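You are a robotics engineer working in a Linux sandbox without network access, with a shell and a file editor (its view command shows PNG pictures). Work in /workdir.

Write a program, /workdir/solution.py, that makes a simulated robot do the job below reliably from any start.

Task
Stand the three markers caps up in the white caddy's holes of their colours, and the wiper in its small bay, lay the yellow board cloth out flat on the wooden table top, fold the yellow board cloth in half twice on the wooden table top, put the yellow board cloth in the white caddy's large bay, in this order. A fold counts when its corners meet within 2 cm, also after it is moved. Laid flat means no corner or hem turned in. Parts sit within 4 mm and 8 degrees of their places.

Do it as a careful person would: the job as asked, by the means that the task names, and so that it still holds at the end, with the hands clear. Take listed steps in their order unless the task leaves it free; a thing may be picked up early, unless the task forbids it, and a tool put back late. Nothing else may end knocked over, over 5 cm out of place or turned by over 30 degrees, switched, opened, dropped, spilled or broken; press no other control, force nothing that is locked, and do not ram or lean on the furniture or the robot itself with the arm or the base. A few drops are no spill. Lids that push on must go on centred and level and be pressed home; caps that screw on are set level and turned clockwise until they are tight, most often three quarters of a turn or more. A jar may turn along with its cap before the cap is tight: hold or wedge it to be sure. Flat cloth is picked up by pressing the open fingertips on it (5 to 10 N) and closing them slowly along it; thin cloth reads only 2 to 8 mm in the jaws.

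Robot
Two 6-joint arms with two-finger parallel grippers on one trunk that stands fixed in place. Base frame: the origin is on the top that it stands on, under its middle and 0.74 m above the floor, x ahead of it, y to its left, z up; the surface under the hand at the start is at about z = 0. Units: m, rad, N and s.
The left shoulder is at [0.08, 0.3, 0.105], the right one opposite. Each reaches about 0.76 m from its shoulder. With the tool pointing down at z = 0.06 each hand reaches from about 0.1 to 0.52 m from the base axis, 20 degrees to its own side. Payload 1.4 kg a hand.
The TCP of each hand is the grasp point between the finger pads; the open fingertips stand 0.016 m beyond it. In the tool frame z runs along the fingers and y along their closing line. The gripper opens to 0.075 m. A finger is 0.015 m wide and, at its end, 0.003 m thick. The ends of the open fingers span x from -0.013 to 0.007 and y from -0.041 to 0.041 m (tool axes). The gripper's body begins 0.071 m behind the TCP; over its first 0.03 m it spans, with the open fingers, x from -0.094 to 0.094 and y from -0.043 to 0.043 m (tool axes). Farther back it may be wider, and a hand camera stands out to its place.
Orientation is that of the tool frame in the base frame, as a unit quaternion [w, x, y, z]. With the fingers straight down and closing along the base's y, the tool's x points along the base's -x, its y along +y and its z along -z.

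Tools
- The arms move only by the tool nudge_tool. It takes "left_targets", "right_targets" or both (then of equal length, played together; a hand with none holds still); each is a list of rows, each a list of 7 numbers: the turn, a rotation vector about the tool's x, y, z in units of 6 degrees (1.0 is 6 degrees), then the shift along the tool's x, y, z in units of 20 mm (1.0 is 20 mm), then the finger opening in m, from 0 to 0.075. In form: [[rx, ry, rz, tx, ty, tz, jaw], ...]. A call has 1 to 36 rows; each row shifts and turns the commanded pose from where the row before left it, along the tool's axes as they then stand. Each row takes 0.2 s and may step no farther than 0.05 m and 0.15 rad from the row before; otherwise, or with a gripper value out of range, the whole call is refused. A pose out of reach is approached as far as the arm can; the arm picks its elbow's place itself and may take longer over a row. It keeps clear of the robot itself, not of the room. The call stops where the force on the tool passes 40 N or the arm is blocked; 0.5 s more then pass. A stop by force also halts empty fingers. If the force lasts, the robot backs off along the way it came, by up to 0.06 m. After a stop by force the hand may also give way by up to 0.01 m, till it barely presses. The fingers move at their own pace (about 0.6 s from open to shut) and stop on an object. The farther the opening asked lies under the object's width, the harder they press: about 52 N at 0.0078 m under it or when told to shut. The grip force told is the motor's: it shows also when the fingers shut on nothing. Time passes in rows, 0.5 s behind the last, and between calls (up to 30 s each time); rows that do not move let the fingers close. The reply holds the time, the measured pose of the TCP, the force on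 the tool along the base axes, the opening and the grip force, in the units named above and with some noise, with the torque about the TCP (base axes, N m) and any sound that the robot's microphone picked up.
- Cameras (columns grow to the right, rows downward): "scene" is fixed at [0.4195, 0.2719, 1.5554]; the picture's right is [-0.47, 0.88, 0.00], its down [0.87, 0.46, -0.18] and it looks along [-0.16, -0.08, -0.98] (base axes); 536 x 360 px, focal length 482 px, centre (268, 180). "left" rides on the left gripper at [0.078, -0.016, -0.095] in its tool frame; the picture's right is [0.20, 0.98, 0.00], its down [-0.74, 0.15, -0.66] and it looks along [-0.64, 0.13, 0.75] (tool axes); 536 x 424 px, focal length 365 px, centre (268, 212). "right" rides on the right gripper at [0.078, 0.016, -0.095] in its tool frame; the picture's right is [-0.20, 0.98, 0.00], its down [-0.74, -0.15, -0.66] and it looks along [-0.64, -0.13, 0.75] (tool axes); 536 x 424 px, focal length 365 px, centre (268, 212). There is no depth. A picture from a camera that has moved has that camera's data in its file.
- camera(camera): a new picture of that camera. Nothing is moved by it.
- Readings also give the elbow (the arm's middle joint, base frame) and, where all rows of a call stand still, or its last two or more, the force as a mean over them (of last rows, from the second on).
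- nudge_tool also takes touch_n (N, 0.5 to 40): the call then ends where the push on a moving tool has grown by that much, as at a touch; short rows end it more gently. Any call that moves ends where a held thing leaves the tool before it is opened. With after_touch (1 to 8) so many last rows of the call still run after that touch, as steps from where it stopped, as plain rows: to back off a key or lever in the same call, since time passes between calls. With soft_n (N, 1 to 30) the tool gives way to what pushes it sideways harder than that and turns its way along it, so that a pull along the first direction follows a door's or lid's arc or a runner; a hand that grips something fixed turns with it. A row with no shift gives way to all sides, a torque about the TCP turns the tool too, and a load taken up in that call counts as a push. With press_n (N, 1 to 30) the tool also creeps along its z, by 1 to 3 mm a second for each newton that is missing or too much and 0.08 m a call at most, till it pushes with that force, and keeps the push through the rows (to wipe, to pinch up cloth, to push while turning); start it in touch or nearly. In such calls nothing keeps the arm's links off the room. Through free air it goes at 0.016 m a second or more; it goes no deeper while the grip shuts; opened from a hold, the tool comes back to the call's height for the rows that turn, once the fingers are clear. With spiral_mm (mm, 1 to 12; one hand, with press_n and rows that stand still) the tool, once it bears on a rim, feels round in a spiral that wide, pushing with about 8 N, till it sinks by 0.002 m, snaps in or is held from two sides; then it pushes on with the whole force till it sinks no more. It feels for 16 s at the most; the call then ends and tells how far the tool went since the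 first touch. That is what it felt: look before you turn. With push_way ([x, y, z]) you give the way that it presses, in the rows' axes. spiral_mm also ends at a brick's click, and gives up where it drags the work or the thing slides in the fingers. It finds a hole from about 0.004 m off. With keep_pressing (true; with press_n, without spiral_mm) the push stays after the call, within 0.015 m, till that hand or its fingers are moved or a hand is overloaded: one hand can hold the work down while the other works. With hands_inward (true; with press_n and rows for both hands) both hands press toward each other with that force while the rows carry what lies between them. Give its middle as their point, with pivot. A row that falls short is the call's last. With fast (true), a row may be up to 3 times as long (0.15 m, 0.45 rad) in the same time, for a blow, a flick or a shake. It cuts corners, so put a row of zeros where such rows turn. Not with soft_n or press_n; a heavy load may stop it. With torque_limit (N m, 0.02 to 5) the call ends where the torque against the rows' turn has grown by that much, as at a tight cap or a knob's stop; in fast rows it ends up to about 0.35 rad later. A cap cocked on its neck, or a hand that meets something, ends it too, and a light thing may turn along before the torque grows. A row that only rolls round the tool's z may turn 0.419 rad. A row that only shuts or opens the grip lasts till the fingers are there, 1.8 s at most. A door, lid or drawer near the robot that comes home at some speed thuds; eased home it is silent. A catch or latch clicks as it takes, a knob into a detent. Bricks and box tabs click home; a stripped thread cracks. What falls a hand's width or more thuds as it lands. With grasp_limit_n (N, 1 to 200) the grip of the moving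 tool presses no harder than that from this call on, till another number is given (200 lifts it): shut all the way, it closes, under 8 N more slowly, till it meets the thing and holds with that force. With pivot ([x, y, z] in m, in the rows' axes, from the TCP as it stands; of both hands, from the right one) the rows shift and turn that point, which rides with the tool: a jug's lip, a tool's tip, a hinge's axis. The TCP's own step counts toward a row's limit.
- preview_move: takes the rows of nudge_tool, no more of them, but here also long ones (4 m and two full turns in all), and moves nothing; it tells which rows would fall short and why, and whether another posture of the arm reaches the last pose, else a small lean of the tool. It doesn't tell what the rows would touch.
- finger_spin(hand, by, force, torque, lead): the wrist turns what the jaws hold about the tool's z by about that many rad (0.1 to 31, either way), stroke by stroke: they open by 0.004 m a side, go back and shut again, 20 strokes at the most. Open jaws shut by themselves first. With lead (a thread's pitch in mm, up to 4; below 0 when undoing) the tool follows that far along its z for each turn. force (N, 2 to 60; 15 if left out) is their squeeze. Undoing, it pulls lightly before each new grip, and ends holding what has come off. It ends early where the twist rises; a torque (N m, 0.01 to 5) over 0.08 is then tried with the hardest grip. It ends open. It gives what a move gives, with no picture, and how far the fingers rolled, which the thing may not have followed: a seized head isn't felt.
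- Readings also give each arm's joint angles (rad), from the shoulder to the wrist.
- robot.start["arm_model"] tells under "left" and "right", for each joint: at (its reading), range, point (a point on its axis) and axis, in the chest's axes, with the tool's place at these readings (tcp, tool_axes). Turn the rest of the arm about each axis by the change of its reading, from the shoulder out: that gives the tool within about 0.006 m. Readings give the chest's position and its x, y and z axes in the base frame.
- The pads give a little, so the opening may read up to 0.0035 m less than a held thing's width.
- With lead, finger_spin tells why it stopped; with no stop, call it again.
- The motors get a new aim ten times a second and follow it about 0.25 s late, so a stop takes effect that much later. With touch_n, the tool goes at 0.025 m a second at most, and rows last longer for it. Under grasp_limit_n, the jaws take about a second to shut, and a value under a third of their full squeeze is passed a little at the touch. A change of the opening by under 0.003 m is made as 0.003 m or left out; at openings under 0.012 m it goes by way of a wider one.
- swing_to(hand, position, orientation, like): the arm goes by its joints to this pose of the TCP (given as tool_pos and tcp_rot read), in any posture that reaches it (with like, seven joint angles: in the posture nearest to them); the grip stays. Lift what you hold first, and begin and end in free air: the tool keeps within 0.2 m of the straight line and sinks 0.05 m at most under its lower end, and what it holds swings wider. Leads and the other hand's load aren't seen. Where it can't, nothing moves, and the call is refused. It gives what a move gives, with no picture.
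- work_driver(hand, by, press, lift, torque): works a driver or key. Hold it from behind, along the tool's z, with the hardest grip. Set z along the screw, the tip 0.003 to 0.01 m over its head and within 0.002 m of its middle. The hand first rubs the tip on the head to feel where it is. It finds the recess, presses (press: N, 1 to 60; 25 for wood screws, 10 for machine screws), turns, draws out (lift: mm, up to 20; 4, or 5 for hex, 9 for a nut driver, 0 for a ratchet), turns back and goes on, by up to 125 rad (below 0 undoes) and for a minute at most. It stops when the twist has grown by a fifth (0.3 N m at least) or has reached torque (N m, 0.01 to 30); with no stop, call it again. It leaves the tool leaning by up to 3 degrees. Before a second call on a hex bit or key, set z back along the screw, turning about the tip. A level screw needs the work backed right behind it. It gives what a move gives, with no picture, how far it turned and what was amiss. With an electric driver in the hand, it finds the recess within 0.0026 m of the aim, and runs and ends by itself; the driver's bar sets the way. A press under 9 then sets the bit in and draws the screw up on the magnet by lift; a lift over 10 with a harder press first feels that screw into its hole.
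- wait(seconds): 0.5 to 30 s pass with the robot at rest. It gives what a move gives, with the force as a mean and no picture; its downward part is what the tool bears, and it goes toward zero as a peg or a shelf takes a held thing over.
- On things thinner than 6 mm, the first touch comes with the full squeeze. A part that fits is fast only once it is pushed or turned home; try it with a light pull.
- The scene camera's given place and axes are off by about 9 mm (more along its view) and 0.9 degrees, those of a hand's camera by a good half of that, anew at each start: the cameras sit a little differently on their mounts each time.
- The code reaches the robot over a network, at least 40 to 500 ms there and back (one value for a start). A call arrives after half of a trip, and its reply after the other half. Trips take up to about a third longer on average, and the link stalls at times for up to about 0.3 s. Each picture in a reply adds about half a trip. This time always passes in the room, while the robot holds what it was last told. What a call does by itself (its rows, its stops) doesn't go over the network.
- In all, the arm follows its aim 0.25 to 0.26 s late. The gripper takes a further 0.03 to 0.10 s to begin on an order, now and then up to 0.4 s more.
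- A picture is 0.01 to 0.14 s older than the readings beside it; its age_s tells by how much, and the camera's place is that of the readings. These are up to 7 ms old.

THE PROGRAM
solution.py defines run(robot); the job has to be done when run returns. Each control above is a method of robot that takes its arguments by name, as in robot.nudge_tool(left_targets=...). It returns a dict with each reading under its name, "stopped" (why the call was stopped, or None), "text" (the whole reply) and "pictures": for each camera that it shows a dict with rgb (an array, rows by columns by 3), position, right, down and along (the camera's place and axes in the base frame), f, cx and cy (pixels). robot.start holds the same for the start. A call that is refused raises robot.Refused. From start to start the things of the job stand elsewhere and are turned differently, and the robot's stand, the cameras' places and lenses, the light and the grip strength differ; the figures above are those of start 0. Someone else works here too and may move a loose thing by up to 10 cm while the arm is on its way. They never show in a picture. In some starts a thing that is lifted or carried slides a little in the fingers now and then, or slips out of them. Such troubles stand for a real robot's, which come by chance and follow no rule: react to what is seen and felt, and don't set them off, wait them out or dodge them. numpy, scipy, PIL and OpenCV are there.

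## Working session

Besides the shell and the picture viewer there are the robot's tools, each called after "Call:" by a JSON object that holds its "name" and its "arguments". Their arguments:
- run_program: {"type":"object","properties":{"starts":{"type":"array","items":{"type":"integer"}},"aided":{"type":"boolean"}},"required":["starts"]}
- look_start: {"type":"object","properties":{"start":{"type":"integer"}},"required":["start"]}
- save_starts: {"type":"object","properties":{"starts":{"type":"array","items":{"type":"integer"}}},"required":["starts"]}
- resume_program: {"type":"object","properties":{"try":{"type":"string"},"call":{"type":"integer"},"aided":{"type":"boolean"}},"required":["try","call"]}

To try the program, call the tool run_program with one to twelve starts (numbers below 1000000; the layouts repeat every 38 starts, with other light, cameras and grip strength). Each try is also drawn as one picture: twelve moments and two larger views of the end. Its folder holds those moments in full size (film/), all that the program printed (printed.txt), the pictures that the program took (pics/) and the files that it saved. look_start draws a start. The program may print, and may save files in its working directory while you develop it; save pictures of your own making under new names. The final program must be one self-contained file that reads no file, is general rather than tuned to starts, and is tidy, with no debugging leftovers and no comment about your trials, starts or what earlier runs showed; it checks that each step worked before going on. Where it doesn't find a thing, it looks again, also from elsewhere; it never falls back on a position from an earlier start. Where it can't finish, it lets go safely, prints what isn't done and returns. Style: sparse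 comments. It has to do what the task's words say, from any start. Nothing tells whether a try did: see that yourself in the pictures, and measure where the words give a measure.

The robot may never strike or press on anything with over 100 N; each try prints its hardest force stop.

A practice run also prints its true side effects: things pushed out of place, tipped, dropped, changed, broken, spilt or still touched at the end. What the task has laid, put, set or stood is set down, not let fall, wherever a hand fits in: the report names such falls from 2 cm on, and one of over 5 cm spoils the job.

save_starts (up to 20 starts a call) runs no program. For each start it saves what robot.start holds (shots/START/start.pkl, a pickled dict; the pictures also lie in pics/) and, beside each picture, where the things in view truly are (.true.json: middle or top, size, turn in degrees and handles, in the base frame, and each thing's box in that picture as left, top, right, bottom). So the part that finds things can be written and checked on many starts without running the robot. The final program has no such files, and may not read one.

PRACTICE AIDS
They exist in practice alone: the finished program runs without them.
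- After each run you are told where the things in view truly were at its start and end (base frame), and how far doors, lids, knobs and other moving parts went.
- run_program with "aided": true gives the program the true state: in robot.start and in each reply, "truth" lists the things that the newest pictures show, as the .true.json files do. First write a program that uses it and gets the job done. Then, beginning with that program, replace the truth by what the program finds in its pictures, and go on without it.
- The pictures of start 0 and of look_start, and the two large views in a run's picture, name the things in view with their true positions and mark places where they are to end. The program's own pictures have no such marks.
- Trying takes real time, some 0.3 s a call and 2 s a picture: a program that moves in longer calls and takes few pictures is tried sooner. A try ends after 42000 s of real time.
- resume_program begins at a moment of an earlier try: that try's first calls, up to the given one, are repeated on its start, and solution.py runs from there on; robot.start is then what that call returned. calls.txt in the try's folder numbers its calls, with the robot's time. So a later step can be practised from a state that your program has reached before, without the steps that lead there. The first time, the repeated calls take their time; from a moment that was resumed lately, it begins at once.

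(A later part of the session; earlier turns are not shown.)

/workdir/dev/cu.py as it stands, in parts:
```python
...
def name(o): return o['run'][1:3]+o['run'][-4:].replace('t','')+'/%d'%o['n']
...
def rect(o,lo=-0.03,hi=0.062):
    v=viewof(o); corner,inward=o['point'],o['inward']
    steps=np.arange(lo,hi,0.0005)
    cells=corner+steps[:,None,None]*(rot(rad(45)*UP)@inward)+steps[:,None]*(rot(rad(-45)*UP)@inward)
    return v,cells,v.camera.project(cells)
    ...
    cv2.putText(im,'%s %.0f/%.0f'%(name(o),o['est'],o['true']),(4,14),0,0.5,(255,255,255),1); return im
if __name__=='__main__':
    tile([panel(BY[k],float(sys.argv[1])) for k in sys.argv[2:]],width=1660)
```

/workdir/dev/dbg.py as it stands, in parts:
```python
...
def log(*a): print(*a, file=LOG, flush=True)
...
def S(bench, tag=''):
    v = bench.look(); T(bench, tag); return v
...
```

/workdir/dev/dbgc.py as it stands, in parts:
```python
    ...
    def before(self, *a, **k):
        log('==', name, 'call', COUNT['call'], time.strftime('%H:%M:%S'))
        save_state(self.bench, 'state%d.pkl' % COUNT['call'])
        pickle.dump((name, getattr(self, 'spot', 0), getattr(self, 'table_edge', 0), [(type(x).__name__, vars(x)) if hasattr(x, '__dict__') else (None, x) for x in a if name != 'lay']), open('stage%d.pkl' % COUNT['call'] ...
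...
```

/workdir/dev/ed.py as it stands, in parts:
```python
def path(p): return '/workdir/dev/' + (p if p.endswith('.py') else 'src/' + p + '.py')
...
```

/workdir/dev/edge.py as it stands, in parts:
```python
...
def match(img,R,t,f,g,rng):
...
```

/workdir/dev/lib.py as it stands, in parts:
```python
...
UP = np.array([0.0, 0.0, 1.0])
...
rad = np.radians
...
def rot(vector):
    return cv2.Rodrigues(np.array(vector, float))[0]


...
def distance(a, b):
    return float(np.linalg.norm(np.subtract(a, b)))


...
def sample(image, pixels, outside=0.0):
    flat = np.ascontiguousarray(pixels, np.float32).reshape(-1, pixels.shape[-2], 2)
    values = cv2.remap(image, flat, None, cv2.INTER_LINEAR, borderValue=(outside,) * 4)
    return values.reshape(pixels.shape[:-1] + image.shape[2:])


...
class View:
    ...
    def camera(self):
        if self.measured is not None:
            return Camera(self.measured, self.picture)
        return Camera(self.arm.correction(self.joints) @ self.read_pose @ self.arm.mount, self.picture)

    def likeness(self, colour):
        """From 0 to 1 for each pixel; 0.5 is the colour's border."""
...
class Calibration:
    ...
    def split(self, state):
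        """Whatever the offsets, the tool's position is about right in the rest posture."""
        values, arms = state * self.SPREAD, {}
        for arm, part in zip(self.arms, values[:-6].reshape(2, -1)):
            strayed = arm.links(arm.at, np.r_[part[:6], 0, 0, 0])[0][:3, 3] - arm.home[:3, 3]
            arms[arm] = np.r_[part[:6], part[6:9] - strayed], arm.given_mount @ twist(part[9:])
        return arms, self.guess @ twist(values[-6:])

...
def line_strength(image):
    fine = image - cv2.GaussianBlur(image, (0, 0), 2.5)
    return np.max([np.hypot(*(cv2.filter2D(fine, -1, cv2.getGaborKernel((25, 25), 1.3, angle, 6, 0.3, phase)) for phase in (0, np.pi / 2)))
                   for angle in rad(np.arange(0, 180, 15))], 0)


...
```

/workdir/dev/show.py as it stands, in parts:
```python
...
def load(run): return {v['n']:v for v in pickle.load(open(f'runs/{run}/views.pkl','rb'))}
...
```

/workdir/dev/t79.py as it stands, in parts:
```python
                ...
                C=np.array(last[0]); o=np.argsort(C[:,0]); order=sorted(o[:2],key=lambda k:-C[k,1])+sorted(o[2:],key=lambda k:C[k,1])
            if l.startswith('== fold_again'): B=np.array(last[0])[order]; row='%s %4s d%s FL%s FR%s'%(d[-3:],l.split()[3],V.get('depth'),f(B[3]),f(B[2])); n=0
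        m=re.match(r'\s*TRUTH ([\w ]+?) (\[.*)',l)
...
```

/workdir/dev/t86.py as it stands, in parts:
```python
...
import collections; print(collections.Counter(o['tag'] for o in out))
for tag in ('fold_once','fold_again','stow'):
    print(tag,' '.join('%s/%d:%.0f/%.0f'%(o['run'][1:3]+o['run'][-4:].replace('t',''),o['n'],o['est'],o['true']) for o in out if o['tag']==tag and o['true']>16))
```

```bash
cd /workdir && cat > dev/t87.py <<'EOF'
import sys,os; sys.path.insert(0,'dev'); from cu import *
CACHE='dev/rects.pkl'
if not os.path.exists(CACHE):
    R=[]
    for o in D:
        v,cells,px=rect(o); clear=sample(v.clear,px)>0.99
        cloth=ndimage.binary_opening(clear&(sample(v.likeness('yellow'),px)>0.5))
        g=sample(v.log[...,:2].mean(2),px)
        R.append(dict(name=name(o),tag=o['tag'],true=o['true'],est=o['est'],clear=clear,cloth=cloth,g=g.astype(np.float32),st=line_strength(g).astype(np.float32),corner=o['point'],inward=o['inward'],eye=v.camera.position,C=o['C']))
    pickle.dump(R,open(CACHE,'wb'))
R=pickle.load(open(CACHE,'rb'))
steps=np.arange(-0.03,0.062,0.0005)
def cells_of(r): return r['corner']+steps[:,None,None]*(rot(rad(45)*UP)@r['inward'])+steps[:,None]*(rot(rad(-45)*UP)@r['inward'])
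def finish(r,top,strength):
    cloth,inward,corner,cells=r['cloth'],r['inward'],r['corner'],cells_of(r); thickness=0.0035*(1 if r['tag']=='fold_once' else 2)
    if np.sum(top&cloth)<2000: return 999
    for _ in range(4):
        level=ndimage.maximum_filter(np.where(top,strength,0),3); top|=(level>0)&(strength>level)
    patches=ndimage.label(cloth|top)[0]
    outer,upper=([cells[mask][np.argmin(cells[mask]@rot(turn*UP)@inward)] for turn in rad([-fan,0,fan])] for mask,fan in ((patches==patches[top][0],28),(top,20)))
    ray=corner-r['eye']; r['top']=top
    return 1000*max(distance(outer[0],outer[2]),*(distance(a+ray*thickness/ray[2],b) for a,b in product(upper,outer)))
def flood(free):
    patches=ndimage.label(free)[0]
    return patches==np.bincount(patches[-45:,-45:].ravel(),minlength=2)[1:].argmax()+1
def old(r):
    s=r['st']; return finish(r,flood(ndimage.binary_opening(r['clear']&(s<2.6*np.percentile(s[r['cloth']],25)),iterations=3)),s)
LIM=dict(fold_once=15,fold_again=16,stow=18)
def report(f,label):
    E=np.array([f(r) for r in R]); T=np.array([r['true'] for r in R]); L=np.array([LIM[r['tag']] for r in R])
    fa=[(r['name'],int(e),int(r['true'])) for r,e,l in zip(R,E,L) if e<l and r['true']>19.5]
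    fr=[(r['name'],int(e),int(r['true'])) for r,e,l in zip(R,E,L) if e>=l and r['true']<14]
    print(label,'FA',len(fa),'FR',len(fr),'of',(T<14).sum()); print('   FA',*['%s:%d/%d'%x for x in fa]); print('   FR',*['%s:%d/%d'%x for x in fr]); return E
if __name__=='__main__':
    report(old,'old')
    def hyst(r,lo,hi=2.6,big=60):
        s=r['st']; lv=np.percentile(s[r['cloth']],25)
        weak,n=ndimage.label(s>lo*lv); keep=np.bincount(weak[s>hi*lv],minlength=n+1)>=big; keep[0]=0
        return keep[weak]
    def mono(free):
        # cells that reach the inner corner by steps that only go inward
        return None
    def star(free,seed=(165,165)):
        rows,cols=np.indices(free.shape); top=free.copy()
        for t in np.linspace(0,1,120): top&=free[np.int32(rows+t*(seed[0]-rows)+.5),np.int32(cols+t*(seed[1]-cols)+.5)]
        return top
    for lo in (2.6,2.2,2.0,1.8):
        report(lambda r: finish(r,flood(ndimage.binary_opening(r['clear']&~hyst(r,lo),iterations=3)),r['st']),'hyst %.1f'%lo)
        report(lambda r: finish(r,flood(ndimage.binary_opening(r['clear']&star(~(hyst(r,lo)&r['clear'])),iterations=3)),r['st']),'hyst+star %.1f'%lo)
EOF
time python3 dev/t87.py
```

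```text
old FA 17 FR 5 of 177
   FA 80106/1255:11/27 80106/1257:5/28 80115/1048:7/20 80116/1359:7/36 84120/1159:4/24 87135/967:12/26 87135/989:11/26 87135/1164:4/24 87135/1166:4/21 87135/1199:15/34 87135/1213:15/33 87136/652:4/49 87136/699:11/45 87136/725:9/44 87136/727:10/44 87141/1093:16/20 87141/1095:15/20
   FR 80116/941:21/5 84118/1107:19/12 84119/573:19/10 84128/1357:15/13 84129/982:15/10
hyst 2.6 FA 17 FR 5 of 177
   FA 80106/1255:11/27 80106/1257:5/28 80115/1048:7/20 80116/1359:7/36 84120/1159:4/24 87135/967:12/26 87135/989:11/26 87135/1164:4/24 87135/1166:4/21 87135/1199:15/34 87135/1213:15/33 87136/652:4/49 87136/699:11/45 87136/725:9/44 87136/727:10/44 87141/1093:16/20 87141/1095:15/20
   FR 80116/941:21/5 84118/1107:19/12 84119/573:19/10 84128/1357:15/13 84129/982:15/10
hyst+star 2.6 FA 14 FR 8 of 177
   FA 80106/1255:11/27 80106/1257:5/28 80115/1048:7/20 87135/967:12/26 87135/989:11/26 87135/1164:4/24 87135/1166:4/21 87135/1199:15/34 87135/1213:15/33 87136/699:11/45 87136/725:9/44 87136/727:10/44 87141/1093:16/20 87141/1095:15/20
   FR 80110/766:27/12 80115/1050:16/12 80116/941:21/5 84118/1107:19/12 84119/573:19/10 84128/1357:15/13 84129/982:15/10 87131/460:42/9
hyst 2.2 FA 16 FR 6 of 177
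   FA 80106/1255:13/27 80106/1257:5/28 80115/1048:7/20 80116/1359:7/36 84120/725:14/21 87135/967:12/26 87135/989:11/26 87135/1164:6/24 87135/1166:4/21 87135/1199:15/34 87135/1213:15/33 87136/699:11/45 87136/725:9/44 87136/727:10/44 87141/1093:15/20 87141/1095:15/20
   FR 80116/941:22/5 84118/1107:18/12 84119/573:18/10 84128/1357:15/13 84129/982:15/10 87130/1290:15/9
hyst+star 2.2 FA 15 FR 8 of 177
   FA 80106/1255:13/27 80106/1257:5/28 80115/1048:7/20 84120/725:14/21 87135/967:12/26 87135/989:11/26 87135/1164:6/24 87135/1166:4/21 87135/1199:15/34 87135/1213:15/33 87136/699:11/45 87136/725:9/44 87136/727:10/44 87141/1093:15/20 87141/1095:15/20
   FR 80115/1050:16/12 80116/941:22/5 84118/1107:18/12 84119/573:18/10 84128/1357:26/13 84129/982:15/10 87130/1290:15/9 87131/460:42/9
hyst 2.0 FA 15 FR 11 of 177
   FA 80106/1255:13/27 80106/1257:7/28 80115/1048:7/20 84120/725:14/21 87135/967:13/26 87135/989:11/26 87135/1164:6/24 87135/1166:4/21 87135/1199:15/34 87135/1213:15/33 87136/699:11/45 87136/725:9/44 87136/727:10/44 87141/1093:16/20 87141/1095:14/20
   FR 80115/1050:16/12 80116/941:22/5 84118/1107:18/12 84119/573:19/10 84128/1128:15/10 84128/1357:16/13 84129/982:15/10 87130/1290:15/9 87131/460:42/9 87139/1333:21/13 87139/1335:18/13
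hyst+star 2.0 FA 15 FR 11 of 177
   FA 80106/1255:13/27 80106/1257:7/28 80115/1048:7/20 84120/725:14/21 87135/967:13/26 87135/989:10/26 87135/1164:6/24 87135/1166:4/21 87135/1199:15/34 87135/1213:15/33 87136/699:11/45 87136/725:9/44 87136/727:10/44 87141/1093:16/20 87141/1095:14/20
   FR 80115/1050:16/12 80116/941:22/5 84118/1107:18/12 84119/573:19/10 84128/1128:15/10 84128/1357:26/13 84129/982:15/10 87130/1290:15/9 87131/460:42/9 87139/1333:21/13 87139/1335:18/13
hyst 1.8 FA 15 FR 11 of 177
   FA 80106/1255:12/27 80106/1257:7/28 80115/1048:7/20 84120/725:14/21 87135/967:12/26 87135/989:11/26 87135/1164:5/24 87135/1166:4/21 87135/1199:15/34 87135/1213:15/33 87136/699:11/45 87136/725:10/44 87136/727:10/44 87141/1093:16/20 87141/1095:13/20
   FR 80115/1050:16/12 80116/941:23/5 84118/1107:17/12 84119/573:18/10 84125/1098:25/11 84128/1128:16/10 84128/1357:23/13 84129/982:15/10 87130/1290:15/9 87131/460:43/9 87139/1335:21/13
hyst+star 1.8 FA 15 FR 16 of 177
   FA 80106/1255:12/27 80106/1257:7/28 80115/1048:7/20 84120/725:14/21 87135/967:12/26 87135/989:11/26 87135/1164:5/24 87135/1166:4/21 87135/1199:15/34 87135/1213:15/33 87136/699:11/45 87136/725:9/44 87136/727:10/44 87141/1093:16/20 87141/1095:13/20
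   FR 80111/695:16/5 80113/1163:21/13 80115/1050:17/12 80116/941:23/5 83114/313:15/5 84118/1107:17/12 84119/573:18/10 84125/1098:27/11 84125/1119:25/11 84128/1128:16/10 84128/1357:23/13 84129/982:15/10 87130/1290:15/9 87131/460:43/9 87139/1333:21/13 87139/1335:21/13
real	1m5.200s
user	1m5.034s
sys	0m0.287s
```

```bash
cd /workdir && cat > dev/t88.py <<'EOF'
# outline corner after a fold against the corner sighted before landing, and the truth
import re,glob,sys,numpy as np
from itertools import combinations
rows=[]
for d in sorted(sum([glob.glob(f'runs/{r}_start*') for r in sys.argv[1].split(',')],[])):
    kind=None
    for l in open(d+'/log.txt'):
        if l.startswith('== '): kind=l.split()[1]; n=l.split()[3]; S={}; before=Q if 'Q' in dir() else None; done=False
        m=re.match(r'\s*TRUTH measured (\[.*)',l)
        if m and eval(m[1]): C=np.array(eval(m[1])[0])
        m=re.match(r'\s*SIGHT (\w) (\d+) tips (\[.*?\]) corner (\[.*?\])',l)
        if m: S[m[1]]=np.array(eval(m[4]))[:2]
        m=re.match(r'\s*quad \S+ (\[\[.*?\]\]) (\[.*?\]) dents (\[.*?\]) blunts (\[.*?\])',l)
        if m:
            Q=np.array(eval(m[1])); Ln=eval(m[2])
            if kind in('fold_once','fold_again') and S and not done:
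                done=True
                for a,k in ((('l',3),('r',2)) if kind=='fold_once' else (('l',2),)):
                    near=C[np.argsort(np.linalg.norm(C[:,:2]-Q[k],axis=1))[:2 if kind=='fold_once' else 4]]
                    true=max(np.linalg.norm(p-q) for p,q in combinations(near,2))
                    rows.append((kind,d[-3:],n,a,Q[k]-S[a],Q[k]-before[k],Ln,true,eval(m[3])))
for kind in ('fold_once','fold_again'):
    print(kind)
    for r in sorted([r for r in rows if r[0]==kind],key=lambda r:-np.linalg.norm(r[4]))[:32]: print('  ',*r[1:4],'vs sight',r[4],'vs before',r[5],'len',r[6],'dents',r[8],'true %.0f'%r[7])
    G=np.array([r[4] for r in rows if r[0]==kind and r[7]<15]); print(len(G),G.mean(0).round(1),G.std(0).round(1))
    G=np.array([r[6] for r in rows if r[0]==kind and r[7]<15]); print(G.mean(0).round(1),G.std(0).round(1),G.min(0),G.max(0))
EOF
python3 dev/t88.py 080,084,087
```

```text
fold_once
   141 578 r vs sight [55 30] vs before [18 28] len [293, 151, 268, 147] dents [8, 13, 8, 8] true 35
   135 892 r vs sight [57 19] vs before [58 27] len [295, 136, 286, 147] dents [5, 13, 7, 3] true 14
   106 1220 l vs sight [47 -3] vs before [56 -2] len [295, 151, 283, 154] dents [4, 9, 13, 6] true 27
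   121 448 l vs sight [ -9 -46] vs before [-22 -48] len [200, 110, 238, 166] dents [40, 6, 31, 39] true 156
   115 1013 r vs sight [18 38] vs before [30 36] len [304, 146, 295, 145] dents [5, 2, 11, 2] true 12
   124 956 r vs sight [33 25] vs before [33 20] len [294, 154, 277, 129] dents [4, 13, 19, 5] true 46
   115 1013 l vs sight [18 37] vs before [-3 36] len [304, 146, 295, 145] dents [5, 2, 11, 2] true 20
   116 1291 r vs sight [36 11] vs before [53 10] len [297, 150, 295, 149] dents [2, 4, 11, 2] true 15
   139 997 l vs sight [ 10 -35] vs before [  6 -36] len [303, 151, 289, 143] dents [2, 6, 6, 3] true 4
   116 269 l vs sight [32  2] vs before [ 13 -16] len [299, 130, 293, 174] dents [7, 3, 7, 18] true 68
   122 848 r vs sight [23 22] vs before [-18  20] len [294, 155, 275, 142] dents [9, 20, 7, 9] true 36
   119 706 r vs sight [17 26] vs before [ 7 24] len [296, 148, 294, 143] dents [1, 3, 4, 1] true 8
   137 973 l vs sight [ 1 31] vs before [-8 31] len [296, 146, 293, 144] dents [2, 2, 5, 2] true 16
   139 997 r vs sight [  8 -28] vs before [  7 -32] len [303, 151, 289, 143] dents [2, 6, 6, 3] true 37
   131 423 r vs sight [ -2 -29] vs before [ -2 -30] len [299, 138, 296, 146] dents [2, 5, 6, 1] true 9
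   139 1223 l vs sight [23 16] vs before [23  1] len [298, 149, 298, 151] dents [3, 3, 7, 2] true 12
   128 1322 l vs sight [ 6 27] vs before [-3 27] len [299, 143, 294, 145] dents [2, 1, 7, 2] true 13
   136 455 r vs sight [20 19] vs before [-1 18] len [296, 148, 294, 141] dents [5, 12, 7, 4] true 26
   120 524 l vs sight [-4 27] vs before [-7 20] len [301, 147, 293, 143] dents [2, 2, 4, 2] true 18
   119 706 l vs sight [ 3 27] vs before [-8 33] len [296, 148, 294, 143] dents [1, 3, 4, 1] true 54
   122 695 r vs sight [ -2 -27] vs before [-12 -27] len [294, 142, 291, 146] dents [2, 2, 9, 3] true 18
   114 1078 r vs sight [27 -1] vs before [18 12] len [296, 169, 286, 141] dents [5, 18, 4, 3] true 66
   114 1078 l vs sight [20 18] vs before [7 9] len [296, 169, 286, 141] dents [5, 18, 4, 3] true 21
   136 455 l vs sight [-5 26] vs before [-14  20] len [296, 148, 294, 141] dents [5, 12, 7, 4] true 14
   137 973 r vs sight [13 23] vs before [ 0 28] len [296, 146, 293, 144] dents [2, 2, 5, 2] true 2
   115 446 l vs sight [23 12] vs before [ 4 13] len [305, 144, 303, 139] dents [2, 4, 5, 2] true 15
   108 278 l vs sight [24 -7] vs before [-16  -7] len [299, 139, 291, 155] dents [8, 4, 4, 20] true 35
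   122 695 l vs sight [ 10 -22] vs before [  3 -23] len [294, 142, 291, 146] dents [2, 2, 9, 3] true 2
   131 423 l vs sight [  8 -21] vs before [ -2 -29] len [299, 138, 296, 146] dents [2, 5, 6, 1] true 5
   116 269 r vs sight [  4 -22] vs before [-19 -10] len [299, 130, 293, 174] dents [7, 3, 7, 18] true 26
   130 414 l vs sight [ 4 22] vs before [ 5 22] len [301, 145, 297, 144] dents [3, 2, 4, 2] true 47
   123 825 r vs sight [22 -1] vs before [ 7 -1] len [303, 146, 294, 141] dents [2, 4, 9, 2] true 16
148 [5.6 3.8] [6.8 9.5]
[298.2 144.8 296.5 145.3] [2.6 4.  3.9 3. ] [291 132 275 138] [306 156 303 154]
fold_again
   124 253 l vs sight [47 30] vs before [31 19] len [125, 192, 114, 161] dents [3, 30, 11, 3] true 63
   111 1194 l vs sight [-13 -53] vs before [-14 -31] len [127, 130, 182, 157] dents [6, 8, 8, 3] true 81
   126 402 l vs sight [45 26] vs before [31 13] len [126, 188, 108, 164] dents [2, 39, 21, 5] true 90
   115 1050 l vs sight [-38 -16] vs before [-42  -3] len [135, 131, 164, 165] dents [4, 12, 9, 6] true 29
   107 733 l vs sight [ -5 -26] vs before [ -5 -18] len [133, 137, 155, 163] dents [1, 17, 6, 3] true 67
   111 695 l vs sight [-12 -20] vs before [-17  -4] len [150, 118, 156, 163] dents [14, 2, 15, 4] true 26
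   117 535 l vs sight [ -2 -22] vs before [-3 -5] len [156, 122, 156, 155] dents [23, 5, 4, 2] true 20
   110 768 l vs sight [ 11 -17] vs before [12 -2] len [155, 148, 147, 160] dents [9, 4, 5, 2] true 28
   113 437 l vs sight [  9 -18] vs before [  9 -10] len [150, 136, 146, 162] dents [16, 4, 8, 3] true 22
   114 303 l vs sight [  1 -20] vs before [ -3 -12] len [152, 128, 147, 165] dents [13, 5, 11, 5] true 16
   114 889 l vs sight [-12 -14] vs before [-19   4] len [142, 122, 149, 153] dents [18, 2, 5, 4] true 17
   132 294 l vs sight [18  1] vs before [16  1] len [136, 162, 130, 164] dents [4, 18, 15, 3] true 26
   123 649 l vs sight [17  5] vs before [16  4] len [139, 163, 141, 157] dents [4, 12, 8, 5] true 20
   116 1330 l vs sight [  6 -16] vs before [ 6 -4] len [148, 148, 138, 158] dents [5, 6, 9, 3] true 37
   109 402 l vs sight [15 -7] vs before [15 10] len [154, 142, 145, 162] dents [17, 12, 7, 4] true 27
   120 681 l vs sight [16 -4] vs before [17 -8] len [145, 163, 128, 170] dents [2, 6, 18, 4] true 26
   140 290 l vs sight [16 -3] vs before [18 -5] len [134, 161, 143, 157] dents [2, 12, 13, 3] true 22
   107 302 l vs sight [ -4 -15] vs before [ 0 -6] len [151, 139, 147, 164] dents [2, 2, 11, 3] true 18
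   122 438 l vs sight [15  3] vs before [11 -1] len [144, 153, 142, 156] dents [3, 7, 3, 4] true 16
   139 1260 l vs sight [13 -8] vs before [14 -8] len [136, 166, 144, 156] dents [2, 9, 10, 4] true 24
   125 281 l vs sight [ -2 -15] vs before [ -5 -24] len [127, 149, 143, 155] dents [4, 17, 7, 3] true 20
   119 917 l vs sight [15 -1] vs before [17 -8] len [137, 165, 138, 155] dents [5, 16, 4, 6] true 23
   107 1159 l vs sight [  7 -13] vs before [12 -6] len [137, 153, 146, 166] dents [2, 11, 11, 4] true 24
   122 1559 l vs sight [14  4] vs before [11  0] len [141, 154, 144, 150] dents [2, 15, 4, 4] true 16
   139 1571 l vs sight [14 -4] vs before [17 -1] len [132, 168, 139, 160] dents [4, 14, 14, 5] true 31
   140 523 l vs sight [14  4] vs before [12  3] len [145, 158, 141, 159] dents [2, 5, 9, 3] true 19
   141 1009 l vs sight [14 -1] vs before [16 -1] len [145, 159, 145, 153] dents [2, 8, 9, 3] true 22
   113 1165 l vs sight [ -4 -13] vs before [-5 -3] len [149, 144, 139, 156] dents [5, 4, 8, 3] true 22
   106 668 l vs sight [  6 -12] vs before [ 6 -5] len [150, 150, 145, 153] dents [5, 6, 3, 3] true 31
   130 1290 l vs sight [10 -8] vs before [  3 -10] len [145, 156, 152, 162] dents [3, 5, 11, 4] true 16
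   123 860 l vs sight [12 -3] vs before [12 -8] len [140, 159, 142, 153] dents [8, 19, 9, 4] true 29
   125 925 l vs sight [12  3] vs before [ 8 -7] len [145, 153, 139, 155] dents [4, 4, 7, 2] true 23
13 [ 2.4 -2.1] [4.3 3.1]
[141.2 149.2 142.5 156.3] [5.3 4.6 3.5 3.2] [130 142 135 150] [148 160 150 163]
```

```bash
cd /workdir && cat >> dev/t88.py <<'EOF'
print()
for r in sorted([r for r in rows if r[0]=='fold_once'],key=lambda r:-r[6][3 if r[3]=='l' else 1])[:24]: print('  ',*r[1:4],'vs sight',r[4],'vs before',r[5],'len',r[6],'dents',r[8],'true %.0f'%r[7])
print()
for r in rows:
    if (r[1],r[2]) in (('135','1129'),('106','1220'),('115','1013')): print('  ',*r[1:4],'vs sight',r[4],'vs before',r[5],'len',r[6],'dents',r[8],'true %.0f'%r[7])
print()
for r in sorted([r for r in rows if r[0]=='fold_again'],key=lambda r:r[7])[:52]: print('  ',*r[1:4],'vs sight',r[4],'vs before',r[5],'len',r[6],'dents',r[8],'true %.0f'%r[7])
EOF
python3 dev/t88.py 080,084,087 | tail -86; grep -n "quad\|== \|TRUTH\|SIGHT" runs/087_start135/log.txt | awk -F: '$1>0' | grep -A22 "fold_once call 1129" | cut -c1-200
```

```text
[141.2 149.2 142.5 156.3] [5.3 4.6 3.5 3.2] [130 142 135 150] [148 160 150 163]

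   116 269 l vs sight [32  2] vs before [ 13 -16] len [299, 130, 293, 174] dents [7, 3, 7, 18] true 68
   114 1078 r vs sight [27 -1] vs before [18 12] len [296, 169, 286, 141] dents [5, 18, 4, 3] true 66
   121 448 l vs sight [ -9 -46] vs before [-22 -48] len [200, 110, 238, 166] dents [40, 6, 31, 39] true 156
   120 1245 r vs sight [16 -8] vs before [ 1 -8] len [299, 156, 301, 144] dents [2, 2, 10, 2] true 20
   108 278 l vs sight [24 -7] vs before [-16  -7] len [299, 139, 291, 155] dents [8, 4, 4, 20] true 35
   121 978 r vs sight [ 10 -12] vs before [ -8 -12] len [297, 155, 302, 146] dents [4, 2, 8, 2] true 13
   122 848 r vs sight [23 22] vs before [-18  20] len [294, 155, 275, 142] dents [9, 20, 7, 9] true 36
   106 1220 l vs sight [47 -3] vs before [56 -2] len [295, 151, 283, 154] dents [4, 9, 13, 6] true 27
   118 1309 l vs sight [21 -5] vs before [-14  -7] len [298, 145, 290, 154] dents [11, 6, 5, 15] true 34
   124 956 r vs sight [33 25] vs before [33 20] len [294, 154, 277, 129] dents [4, 13, 19, 5] true 46
   127 267 l vs sight [21 -3] vs before [-13  -3] len [298, 142, 289, 154] dents [11, 3, 4, 18] true 36
   135 612 l vs sight [7 5] vs before [-7  5] len [296, 145, 302, 153] dents [5, 4, 7, 2] true 9
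   123 1267 r vs sight [  5 -10] vs before [-2 -3] len [298, 152, 303, 146] dents [4, 3, 6, 2] true 9
   124 613 r vs sight [17  7] vs before [9 0] len [296, 152, 298, 144] dents [2, 2, 7, 2] true 15
   130 552 l vs sight [11  7] vs before [0 7] len [300, 144, 303, 152] dents [4, 2, 7, 3] true 4
   106 1220 r vs sight [20 -7] vs before [-3  3] len [295, 151, 283, 154] dents [4, 9, 13, 6] true 29
   118 1074 l vs sight [ 8 10] vs before [-1 10] len [297, 142, 296, 151] dents [3, 2, 7, 7] true 13
   119 366 r vs sight [4 2] vs before [-13  -9] len [297, 151, 298, 144] dents [2, 2, 3, 2] true 3
   129 625 r vs sight [17  7] vs before [8 5] len [291, 151, 293, 142] dents [2, 3, 8, 4] true 10
   135 1129 l vs sight [12  4] vs before [10  4] len [302, 142, 282, 151] dents [3, 6, 8, 10] true 24
   139 997 r vs sight [  8 -28] vs before [  7 -32] len [303, 151, 289, 143] dents [2, 6, 6, 3] true 37
   139 1223 l vs sight [23 16] vs before [23  1] len [298, 149, 298, 151] dents [3, 3, 7, 2] true 12
   141 578 r vs sight [55 30] vs before [18 28] len [293, 151, 268, 147] dents [8, 13, 8, 8] true 35
   114 850 r vs sight [20  2] vs before [16  2] len [296, 150, 293, 146] dents [6, 2, 5, 3] true 11

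   106 1220 l vs sight [47 -3] vs before [56 -2] len [295, 151, 283, 154] dents [4, 9, 13, 6] true 27
   106 1220 r vs sight [20 -7] vs before [-3  3] len [295, 151, 283, 154] dents [4, 9, 13, 6] true 29
   115 1013 l vs sight [18 37] vs before [-3 36] len [304, 146, 295, 145] dents [5, 2, 11, 2] true 20
   115 1013 r vs sight [18 38] vs before [30 36] len [304, 146, 295, 145] dents [5, 2, 11, 2] true 12
   135 1129 l vs sight [12  4] vs before [10  4] len [302, 142, 282, 151] dents [3, 6, 8, 10] true 24
   135 1129 r vs sight [21  2] vs before [26  9] len [302, 142, 282, 151] dents [3, 6, 8, 10] true 22

   138 1023 l vs sight [4 2] vs before [4 2] len [146, 147, 139, 155] dents [2, 5, 8, 2] true 7
   131 460 l vs sight [-7  0] vs before [-3  0] len [148, 142, 135, 163] dents [2, 4, 13, 3] true 8
   140 1315 l vs sight [ 3 -1] vs before [ 5 -3] len [137, 148, 143, 161] dents [2, 7, 9, 3] true 8
   138 467 l vs sight [ 7 -2] vs before [ 6 -3] len [142, 152, 140, 154] dents [2, 7, 8, 2] true 9
   140 1032 l vs sight [ 4 -2] vs before [ 6 -4] len [136, 147, 141, 156] dents [4, 13, 12, 2] true 10
   128 891 l vs sight [-1 -8] vs before [-5 -9] len [148, 149, 150, 155] dents [3, 3, 5, 4] true 10
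   131 715 l vs sight [ 7 -1] vs before [ 8 -5] len [142, 155, 144, 156] dents [3, 3, 6, 4] true 11
   140 718 l vs sight [ 0 -4] vs before [-1 -9] len [145, 145, 145, 158] dents [3, 4, 5, 2] true 11
   138 772 l vs sight [-2  2] vs before [-2 -4] len [134, 148, 142, 150] dents [2, 11, 5, 3] true 12
   131 1163 l vs sight [10  2] vs before [9 0] len [144, 160, 140, 155] dents [3, 8, 9, 3] true 13
   123 1566 l vs sight [ 1 -5] vs before [ 3 -7] len [142, 146, 144, 155] dents [4, 13, 6, 4] true 14
   125 1119 l vs sight [ 4 -7] vs before [  4 -11] len [142, 147, 146, 155] dents [7, 7, 8, 7] true 14
   124 650 l vs sight [ 1 -3] vs before [ 1 -3] len [130, 154, 143, 159] dents [2, 14, 7, 3] true 15
   138 1322 l vs sight [ 8 -3] vs before [ 8 -4] len [135, 150, 149, 154] dents [2, 13, 3, 3] true 15
   127 1170 l vs sight [ 5 -4] vs before [ 5 -4] len [130, 159, 146, 156] dents [3, 17, 7, 2] true 15
   130 1290 l vs sight [10 -8] vs before [  3 -10] len [145, 156, 152, 162] dents [3, 5, 11, 4] true 16
   122 438 l vs sight [15  3] vs before [11 -1] len [144, 153, 142, 156] dents [3, 7, 3, 4] true 16
   122 1559 l vs sight [14  4] vs before [11  0] len [141, 154, 144, 150] dents [2, 15, 4, 4] true 16
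   114 303 l vs sight [  1 -20] vs before [ -3 -12] len [152, 128, 147, 165] dents [13, 5, 11, 5] true 16
   123 428 l vs sight [ 7 -6] vs before [ 5 -9] len [153, 154, 147, 154] dents [5, 6, 7, 3] true 17
   114 889 l vs sight [-12 -14] vs before [-19   4] len [142, 122, 149, 153] dents [18, 2, 5, 4] true 17
   107 302 l vs sight [ -4 -15] vs before [ 0 -6] len [151, 139, 147, 164] dents [2, 2, 11, 3] true 18
   121 1015 l vs sight [10 -3] vs before [ 9 -4] len [138, 165, 145, 158] dents [2, 9, 6, 4] true 19
   140 523 l vs sight [14  4] vs before [12  3] len [145, 158, 141, 159] dents [2, 5, 9, 3] true 19
   123 649 l vs sight [17  5] vs before [16  4] len [139, 163, 141, 157] dents [4, 12, 8, 5] true 20
   125 281 l vs sight [ -2 -15] vs before [ -5 -24] len [127, 149, 143, 155] dents [4, 17, 7, 3] true 20
   117 535 l vs sight [ -2 -22] vs before [-3 -5] len [156, 122, 156, 155] dents [23, 5, 4, 2] true 20
   141 837 l vs sight [10  2] vs before [10  1] len [134, 153, 142, 153] dents [3, 14, 3, 5] true 21
   113 437 l vs sight [  9 -18] vs before [  9 -10] len [150, 136, 146, 162] dents [16, 4, 8, 3] true 22
   141 1009 l vs sight [14 -1] vs before [16 -1] len [145, 159, 145, 153] dents [2, 8, 9, 3] true 22
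   140 290 l vs sight [16 -3] vs before [18 -5] len [134, 161, 143, 157] dents [2, 12, 13, 3] true 22
   113 1165 l vs sight [ -4 -13] vs before [-5 -3] len [149, 144, 139, 156] dents [5, 4, 8, 3] true 22
   137 455 l vs sight [11  1] vs before [12  1] len [146, 154, 143, 156] dents [2, 4, 9, 3] true 23
   123 1304 l vs sight [ 8 -3] vs before [ 3 -7] len [141, 158, 146, 156] dents [3, 11, 6, 2] true 23
   125 925 l vs sight [12  3] vs before [ 8 -7] len [145, 153, 139, 155] dents [4, 4, 7, 2] true 23
   119 917 l vs sight [15 -1] vs before [17 -8] len [137, 165, 138, 155] dents [5, 16, 4, 6] true 23
   107 1159 l vs sight [  7 -13] vs before [12 -6] len [137, 153, 146, 166] dents [2, 11, 11, 4] true 24
   139 1260 l vs sight [13 -8] vs before [14 -8] len [136, 166, 144, 156] dents [2, 9, 10, 4] true 24
   129 664 l vs sight [6 1] vs before [ 5 -2] len [144, 158, 146, 154] dents [4, 5, 7, 4] true 25
   111 695 l vs sight [-12 -20] vs before [-17  -4] len [150, 118, 156, 163] dents [14, 2, 15, 4] true 26
   132 294 l vs sight [18  1] vs before [16  1] len [136, 162, 130, 164] dents [4, 18, 15, 3] true 26
   120 681 l vs sight [16 -4] vs before [17 -8] len [145, 163, 128, 170] dents [2, 6, 18, 4] true 26
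   135 933 l vs sight [11  0] vs before [ 10 -10] len [155, 145, 142, 146] dents [5, 3, 7, 4] true 26
   109 402 l vs sight [15 -7] vs before [15 10] len [154, 142, 145, 162] dents [17, 12, 7, 4] true 27
   127 562 l vs sight [  0 -11] vs before [ -1 -14] len [155, 141, 149, 155] dents [5, 5, 7, 1] true 27
   141 1665 l vs sight [ 6 -6] vs before [ 6 -6] len [150, 151, 146, 152] dents [2, 4, 8, 1] true 27
   110 768 l vs sight [ 11 -17] vs before [12 -2] len [155, 148, 147, 160] dents [9, 4, 5, 2] true 28
   123 860 l vs sight [12 -3] vs before [12 -8] len [140, 159, 142, 153] dents [8, 19, 9, 4] true 29
   115 1050 l vs sight [-38 -16] vs before [-42  -3] len [135, 131, 164, 165] dents [4, 12, 9, 6] true 29
   113 630 l vs sight [  5 -11] vs before [5 4] len [157, 133, 149, 159] dents [10, 6, 5, 2] true 31
   135 649 l vs sight [ 3 -6] vs before [-2 -5] len [146, 143, 147, 156] dents [7, 3, 11, 4] true 31
   139 1571 l vs sight [14 -4] vs before [17 -1] len [132, 168, 139, 160] dents [4, 14, 14, 5] true 31
1745:== fold_once call 1129 03:56:59
1751:  TRUTH hover [[[187, -25, 3], [484, -21, 1], [480, 268, 4], [190, 268, 16]], 0.99, 0.016]
1761:  SIGHT l 1138 tips [385, 219, 78] corner [464, 265, 0] moved [-14, 0, 0]
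1762:  TRUTH sight [[[396, -13, 91], [476, -13, 1], [466, 278, 4], [392, 260, 94]], 0.52, 0.094]
1765:  SIGHT r 1139 tips [385, 23, 85] corner [472, -22, 0] moved [-4, 0, 0]
1766:  TRUTH sight [[[396, -13, 90], [476, -13, 1], [466, 278, 4], [393, 260, 94]], 0.52, 0.094]
1770:  SIGHT l 1141 tips [447, 220, 13] corner [476, 264, 0] moved [12, 0, 0]
1771:  TRUTH sight [[[472, -7, 37], [478, -13, 1], [466, 278, 4], [472, 250, 26]], 0.45, 0.037]
1774:  SIGHT r 1142 tips [455, 21, 12] corner [481, -15, 0] moved [9, 7, 0]
1775:  TRUTH sight [[[464, -6, 35], [478, -14, 1], [466, 278, 4], [473, 248, 26]], 0.45, 0.035]
1796:  TRUTH measured [[[513, -11, -4], [492, -12, 1], [465, 281, 1], [489, 280, 1]], 0.53, 0.016]
1798:  TRUTH RESULT fold_once [[[513, -11, -4], [492, -12, 1], [465, 281, 1], [489, 280, 1]], 0.53, 0.016]
1799:  quad 0.49 [[337, 269], [361, -32], [502, -13], [488, 268]] [302, 142, 282, 151] dents [3, 6, 8, 10] blunts [2, 5, 18, 10] [4 2 4 3]
1803:  TRUTH closeup [[[513, -11, -4], [492, -12, 1], [465, 281, 1], [489, 280, 1]], 0.53, 0.016]
1808:  TRUTH closeup [[[513, -11, -4], [492, -12, 1], [465, 281, 1], [489, 280, 1]], 0.53, 0.016]
1810:== fold_again call 1166 03:58:22
1827:  TRUTH shut [[[513, -11, -4], [493, -11, 1], [473, 270, 20], [498, 272, 1]], 0.5, 0.02]
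1835:  TRUTH shovelled [[[513, -11, -4], [493, -11, 1], [471, 211, 71], [501, 220, 65]], 0.45, 0.071]
1840:  SIGHT l 1186 tips [431, 77, 43] corner [497, -15, 0] moved [-5, -2, 0]
1841:  TRUTH sight [[[513, -13, -4], [493, -13, 1], [482, 77, 72], [513, 82, 65]], 0.32, 0.072]
1845:  SIGHT l 1188 tips [429, -4, 15] corner [498, -32, 0] moved [1, -17, 0]
1846:  TRUTH sight [[[512, -27, -5], [492, -26, 1], [479, -3, 45], [511, -5, 38]], 0.27, 0.047]
1855:  TRUTH measured [[[511, -32, -2], [490, -31, 1], [481, -39, 13], [507, -41, 12]], 0.28, 0.033]
```

```bash
cd /workdir && sed -i "s/row='%s %4s d%s FL%s FR%s'%(d\[-3:\],l.split()\[3\],V.get('depth'),/row='%s %4s k%d d%s FL%s FR%s'%(d[-3:],l.split()[3],order[3]%2,V.get('depth'),/" dev/t79.py && python3 dev/t79.py 084,087 | sed 's/FL .* FR .* shut[0-9]* //' | sort -k3,3 -s | cut -c1-150; cat >> dev/t88.py <<'EOF'
print('far side shorter')
for r in sorted([r for r in rows if r[0]=='fold_once' and r[3]=='l'],key=lambda r:r[6][2]-r[6][0])[:24]: print('  ',*r[1:4],'len',r[6],r[6][2]-r[6][0],'dents',r[8],'true',[int(s[7]) for s in rows if s[:3]==r[:3]])
EOF
python3 dev/t88.py 080,084,087 | tail -25
```

```text
119  917 k0 d20 w2.5 drag  10  -7  0 hold -79 -21 land -65  18 est   6  -4 -> NL   9   1  7 FL  18  11 10 FRmoved  -1 -16  0
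122  438 k0 d24 w2.3 drag   8  -6  0 hold -79 -28 land -73  20 est  -4  -6 -> NL   4   4  4 FL   8   6  5 FRmoved   1  -5  1
122 1559 k0 d24 w3.0 drag  18  -8 -1 hold -79 -31 land -74  19 est  -6  -6 -> NL   8   7  0 FL   9   7  5 FRmoved  -1  -7  0
123  649 k0 d24 w2.6 drag  13 -10  1 hold -86 -21 land -72  29 est  -3  -3 -> NL   7   4  0 FL  13   6  8 FRmoved  -1  -4  0
123 1304 k0 d24 w3.0 drag   8  -8  1 hold -78 -19 land -64  35 est   1  -3 -> NL   8   3  3 FL  15  16  7 FRmoved   0  -9 -2
123 1566 k0 d24 w3.0 drag   9  -7  1 hold -76 -24 land -71  23 est  -3  -2 -> NL  -1   0  4 FL   7   5  9 FRmoved   0  -8  0
124  253 k0 d20 w2.9 drag  51 -24 -6 hold-119  -1 land -69  40 est   3   4 -> NL  39  19  0 FL  53  34  0 FRmoved -17 -22  0
125  281 k0 d24 w3.3 drag  17  -9  1 hold -83 -26 land -74  36 est  -5   0 -> NL   7  -1  3 FL  16  11  2 FRmoved -11 -26  0
125  925 k0 d24 w2.7 drag   8  -7  1 hold -78 -20 land -74  36 est  -5  -2 -> NL  -5   1 11 FL   5  15 17 FRmoved   1 -11 -1
126  402 k0 d20 w2.6 drag  54 -29 -3 hold-127  -1 land -70  27 est  -2   5 -> NL  50  35 11 FL  58  69 -2 FRmoved -16 -19  0
131 1163 k0 d24 w2.3 drag   5  -6  2 hold -73 -26 land -64  28 est   6  -1 -> NL   2  -3  3 FL   8   7  7 FRmoved   2  -3 -6
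132  294 k0 d24 w3.2 drag  11  -7  0 hold -82 -17 land -67  36 est  -2   0 -> NL   9   8 10 FL  18  16  9 FRmoved  -1  -5  0
135 1166 k0 d21 w3.1 drag   8 -11 19 hold -52 -28 land -63  22 est   6  -6 -> NL  17 -10 11 FL  -9  -8 12 FRmoved  -2 -19  0
136  285 k0 d24 w2.7 drag  43 -54 -1 hold-113  24 land -68  32 est  -1   1 -> NL  38  40 -4 FL  56  69 -9 FRmoved -10 -12  0
136  654 k0 d24 w3.3 drag   6  -5  1 hold -77 -20 land -75  34 est -12  -5 -> NL -37  27  9 FL   4   9 14 FRmoved   3 -10  0
137 1010 k0 d21 w2.6 drag  34 -37  1 hold-107  11 land -68  24 est   3  -5 -> NL  19  63 -7 FL  48  55-14 FRmoved  -3  -5  1
138  772 k0 d21 w3.0 drag   2  -1  0 hold -72 -28 land -70  24 est   0  -1 -> NL   4  -2  0 FL   2   4 10 FRmoved   0  -4 -1
138 1322 k0 d21 w3.3 drag   6  -5  2 hold -78 -30 land -76  21 est  -5  -2 -> NL  -1  -4 11 FL   7   0 12 FRmoved   0  -1  0
140  290 k0 d21 w3.1 drag   4  -4  0 hold -72 -24 land -68  26 est  -2  -1 -> NL   6   0  4 FL   5   4 21 FRmoved   1  -2  0
140  718 k0 d21 w2.4 drag   4  -4  0 hold -73 -22 land -69  24 est  -1  -3 -> NL  -4  -3  4 FL   3   0 11 FRmoved   1  -5  0
141  837 k0 d24 w2.8 drag   8  -6  5 hold -76 -24 land -57  28 est   8  -3 -> NL  19   5  6 FL  16   5  8 FRmoved  -1  -1  0
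120  681 k1 d20 w2.5 drag   4  -5  0 hold -75 -17 land -72  26 est  -4  -3 -> NL   0   2  6 FL  -2  13 23 FRmoved   0  -8  0
121 1015 k1 d20 w2.5 drag   2  -4  0 hold -73 -18 land -62  28 est   6  -1 -> NL  11   2  3 FL  12   6 13 FRmoved   1  -8 -2
123  428 k1 d24 w2.6 drag   2  -5  2 hold -69 -31 land -73  16 est  -2  -6 -> NL  -3  -5  2 FL   1  -1 16 FRmoved   0  -7 -2
123  860 k1 d24 w2.2 drag   5  -7  2 hold -67 -22 land -55  27 est  15  -3 -> NL  28   3  6 FL  11   6 15 FRmoved   2  -8  0
124  650 k1 d20 w2.6 drag   2  -4  2 hold -69 -25 land -64  22 est   8   1 -> NL  14  -1  3 FL  14   1  4 FRmoved  -1  -3  0
125 1119 k1 d24 w2.4 drag   7  -7  6 hold -72 -33 land -76  14 est  -5  -5 -> NL   0  -7  7 FL   0  -8 10 FRmoved   0   0  0
127  562 k1 d20 w2.4 drag   5  -5  5 hold -62 -27 land -71  13 est  -3  -6 -> NL -12 -11  1 FL -15  -6 22 FRmoved   0  -1  0
127 1170 k1 d20 w2.4 drag   4  -6  3 hold -72 -21 land -57  19 est  11  -1 -> NL  14  -4  4 FL  12   2  6 FRmoved  -2   1  0
128  891 k1 d24 w2.5 drag   5  -6  2 hold -74 -21 land -68  29 est   0  -4 -> NL   3  -2  9 FL   6   2  8 FRmoved  -1  -7  0
129  664 k1 d24 w2.3 drag   5  -7  1 hold -64 -26 land -64  21 est   4  -4 -> NL   9   3 15 FL  -3   9 23 FRmoved   0  -2  0
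130 1290 k1 d24 w2.7 drag   4  -6  1 hold -73 -23 land -69  26 est  -1  -4 -> NL   4  -6 10 FL   4   1 15 FRmoved  -1  -2 -1
131  460 k1 d24 w2.3 drag   4  -4  1 hold -73 -25 land -71  29 est  -1   1 -> NL  -4   1  3 FL  -1   2  4 FRmoved  -3   1 -1
131  715 k1 d24 w2.3 drag   6  -6  6 hold -75 -25 land -66  31 est   3   0 -> NL   5  -1  6 FL   7   4  7 FRmoved   0  -4  0
135  649 k1 d21 w2.4 drag   4  -5  3 hold -68 -25 land -75  27 est  -7  -2 -> NL -13  -4 11 FL -15   6 26 FRmoved   0   0 -1
135  933 k1 d21 w2.4 drag  15  -7  0 hold -72 -36 land -70   8 est   3  -1 -> NL   7  -3  7 FL   6   3 25 FRmoved   5  -9 -6
137  455 k1 d21 w2.6 drag   3  -5  3 hold -71 -17 land -63  31 est   2  -3 -> NL   1   3  5 FL   3  10 20 FRmoved   1  -1  0
138  467 k1 d21 w2.6 drag   3  -5  2 hold -76 -23 land -71  21 est  -2   0 -> NL   3  -4  2 FL   7   4  4 FRmoved   0   0 -4
138 1023 k1 d21 w2.6 drag   3  -5  0 hold -72 -24 land -72  19 est  -4  -7 -> NL  -2  -5  4 FL  -2  -2  6 FRmoved   2  -3 -1
139 1260 k1 d21 w2.3 drag  -1  -5  1 hold -59 -13 land -61  25 est   3  -1 -> NL   2  -2  6 FL  -6  11 21 FRmoved   0  -7  1
139 1571 k1 d21 w2.3 drag   4  -2  0 hold -67 -19 land -57  24 est   7  -4 -> NL  12   2  7 FL  -4  14 27 FRmoved   1  -7 -5
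140  523 k1 d21 w2.4 drag   2  -3  0 hold -74 -18 land -70  32 est  -6  -1 -> NL   1   7  7 FL   3  10 16 FRmoved   0  -1  0
140 1032 k1 d21 w2.4 drag   4  -2  2 hold -72 -25 land -72  24 est  -3   0 -> NL   1  -2  3 FL   3   1  4 FRmoved   1  -3 -1
140 1315 k1 d21 w2.6 drag   4  -3  3 hold -75 -28 land -73  25 est  -4  -1 -> NL   2  -4  3 FL   1  -1  7 FRmoved   1   1 -1
141 1009 k1 d24 w2.5 drag   5  -5  2 hold -77 -26 land -71  23 est  -1  -3 -> NL   1  -3  8 FL   2   5 21 FRmoved   0   0 -1
141 1665 k1 d24 w2.5 drag   6  -5  5 hold -69 -24 land -74  21 est  -3  -4 -> NL -10  -6 12 FL -11   0 25 FRmoved   1   1  0
far side shorter
   141 578 l len [293, 151, 268, 147] -25 dents [8, 13, 8, 8] true [40, 35]
   135 1129 l len [302, 142, 282, 151] -20 dents [3, 6, 8, 10] true [24, 21]
   122 848 l len [294, 155, 275, 142] -19 dents [9, 20, 7, 9] true [13, 35]
   124 956 l len [294, 154, 277, 129] -17 dents [4, 13, 19, 5] true [42, 45]
   139 997 l len [303, 151, 289, 143] -14 dents [2, 6, 6, 3] true [4, 37]
   136 1170 l len [300, 132, 287, 143] -13 dents [10, 5, 6, 4] true [52, 13]
   106 1220 l len [295, 151, 283, 154] -12 dents [4, 9, 13, 6] true [27, 28]
   136 619 l len [301, 144, 290, 142] -11 dents [2, 3, 3, 3] true [49, 6]
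   114 1078 l len [296, 169, 286, 141] -10 dents [5, 18, 4, 3] true [21, 66]
   123 385 l len [306, 148, 296, 149] -10 dents [4, 4, 6, 2] true [15, 9]
   141 800 l len [301, 140, 291, 142] -10 dents [6, 2, 6, 3] true [5, 7]
   115 1013 l len [304, 146, 295, 145] -9 dents [5, 2, 11, 2] true [20, 12]
   123 825 l len [303, 146, 294, 141] -9 dents [2, 4, 9, 2] true [14, 16]
   127 267 l len [298, 142, 289, 154] -9 dents [11, 3, 4, 18] true [35, 16]
   135 892 l len [295, 136, 286, 147] -9 dents [5, 13, 7, 3] true [7, 14]
   108 278 l len [299, 139, 291, 155] -8 dents [8, 4, 4, 20] true [34, 18]
   117 698 l len [300, 137, 292, 139] -8 dents [5, 4, 3, 3] true [4, 3]
   118 1309 l len [298, 145, 290, 154] -8 dents [11, 6, 5, 15] true [34, 14]
   120 524 l len [301, 147, 293, 143] -8 dents [2, 2, 4, 2] true [17, 9]
   125 1057 l len [298, 140, 290, 147] -8 dents [3, 6, 3, 5] true [8, 11]
   116 900 l len [300, 144, 293, 144] -7 dents [3, 6, 3, 2] true [5, 22]
   125 1397 l len [304, 145, 297, 145] -7 dents [13, 4, 6, 4] true [19, 7]
   116 269 l len [299, 130, 293, 174] -6 dents [7, 3, 7, 18] true [68, 25]
   123 1521 l len [303, 142, 297, 147] -6 dents [2, 4, 4, 3] true [9, 7]
```

```bash
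cd /workdir && cat > dev/t89.py <<'EOF'
import sys; sys.path.insert(0,'dev'); from t87 import *
def hyst(r,lo,hi=2.6,big=60):
    s=r['st']; lv=np.percentile(s[r['cloth']],25)
    weak,n=ndimage.label(s>lo*lv); keep=np.bincount(weak[s>hi*lv],minlength=n+1)>=big; keep[0]=0
    return keep[weak]
def star(free,seed=(165,165)):
    rows,cols=np.indices(free.shape); top=free.copy()
    for t in np.linspace(0,1,120): top&=free[np.int32(rows+t*(seed[0]-rows)+.5),np.int32(cols+t*(seed[1]-cols)+.5)]
    return top
if __name__=='__main__':
  E=[finish(r,flood(ndimage.binary_opening(r['clear']&star(~(hyst(r,2.5)&r['clear'])),iterations=3)),r['st']) for r in R]
  for tag in ('stow','fold_again','fold_once'):
    print(tag); L=sorted([(e,r['true'],r['name']) for r,e in zip(R,E) if r['tag']==tag and (tag!='fold_once' or e>10)])
    print(' '.join('%.1f/%.0f%s'%(e,t,'('+n+')' if t>18.5 and e<19 or t<14 and e>15 else '') for e,t,n in L))
EOF
python3 dev/t89.py;  python3 dev/cu.py 1.5 80110/766 87131/460 80116/941 84118/1107 84119/573 84128/1357 80115/1050 84129/982
```

```text
stow
7.3/9 7.5/9 7.6/9 7.6/14 7.7/9 7.7/14 7.8/10 7.8/9 8.1/10 8.1/7 8.4/7 8.4/7 8.4/7 8.6/8 8.7/8 8.9/9 9.0/9 9.2/14 9.2/45(87136/725) 9.3/8 9.4/14 9.7/9 9.8/15 9.9/8 9.9/9 10.2/45(87136/727) 10.4/9 10.9/15 10.9/9 11.1/9 11.3/9 11.4/9 11.5/11 12.3/11 12.4/15 12.5/15 12.7/14 12.9/15 14.1/14 14.3/20(87141/1095) 15.0/14 15.0/15 15.3/14(87139/1335) 15.6/20(87141/1093) 17.6/15 20.3/19 21.4/14 24.5/24 51.4/37
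fold_again
7.7/8 8.0/12 8.4/6 8.5/7 8.6/10 8.7/11 8.8/15 9.8/15 10.0/14 10.3/14 10.3/9 10.4/19(84121/1046) 10.6/14 10.8/11 11.3/26(87135/989) 11.3/15 11.5/10 11.8/17 11.8/12 11.8/12 12.0/45(87136/699) 12.0/9 12.2/17 12.4/26(87135/967) 13.2/13 15.2/16 15.4/33(87135/1213) 15.4/34(87135/1199) 16.2/16 16.7/19(87140/558) 16.7/23(84119/958) 16.9/47(87136/687) 17.3/18 17.5/20(87141/872) 17.5/20(84123/676) 17.7/16 17.8/17 17.8/24(87139/1293) 18.0/18 18.1/20(87141/886) 19.2/23 19.3/17 19.5/16 19.7/20 20.5/19 20.6/22 20.6/22 21.7/29 22.0/18 22.1/29 22.5/24 22.8/28 23.0/22 23.1/23 24.2/23 24.3/23 25.3/25 25.4/23 25.5/26 26.3/27 28.1/26 28.5/26 28.8/27 29.4/31 29.5/21 30.0/27 31.7/22 32.2/25 32.8/22 33.9/31 40.1/26 41.6/22 46.0/31 49.0/36 52.7/31
fold_once
10.0/8 10.2/12 10.3/10 10.4/6 10.6/9 10.7/11 10.7/9 10.8/9 11.0/8 11.0/6 11.0/11 11.1/8 11.1/10 11.2/4 11.2/11 11.3/8 11.3/13 11.4/8 11.4/10 11.6/10 11.7/13 11.8/27(80106/1255) 11.8/3 11.9/15 12.1/15 12.6/5 12.7/12 12.8/16 13.4/14 13.6/13 13.9/11 13.9/11 14.0/11 14.0/10 14.2/2 14.3/16 15.1/18 15.2/16 15.2/14 15.3/10(87130/1290) 15.4/15 15.4/15 15.9/11(84129/982) 16.5/12(80115/1050) 16.7/14 18.3/13(84118/1107) 18.3/24(84120/1159) 19.1/11(84119/573) 19.1/20 19.2/18 19.3/19 19.5/21 21.1/16 21.4/26 21.7/20 21.7/5(80116/941) 24.8/15 24.9/33 25.7/53 28.0/13(80110/766) 28.2/13(84128/1357) 29.0/20 29.6/14 30.4/47 31.0/47 31.6/21 34.0/35 34.1/36 34.2/54 39.2/34 39.9/50 41.9/16 42.4/9(87131/460) 43.8/58 44.2/18 47.5/50 48.5/37 57.9/18
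```

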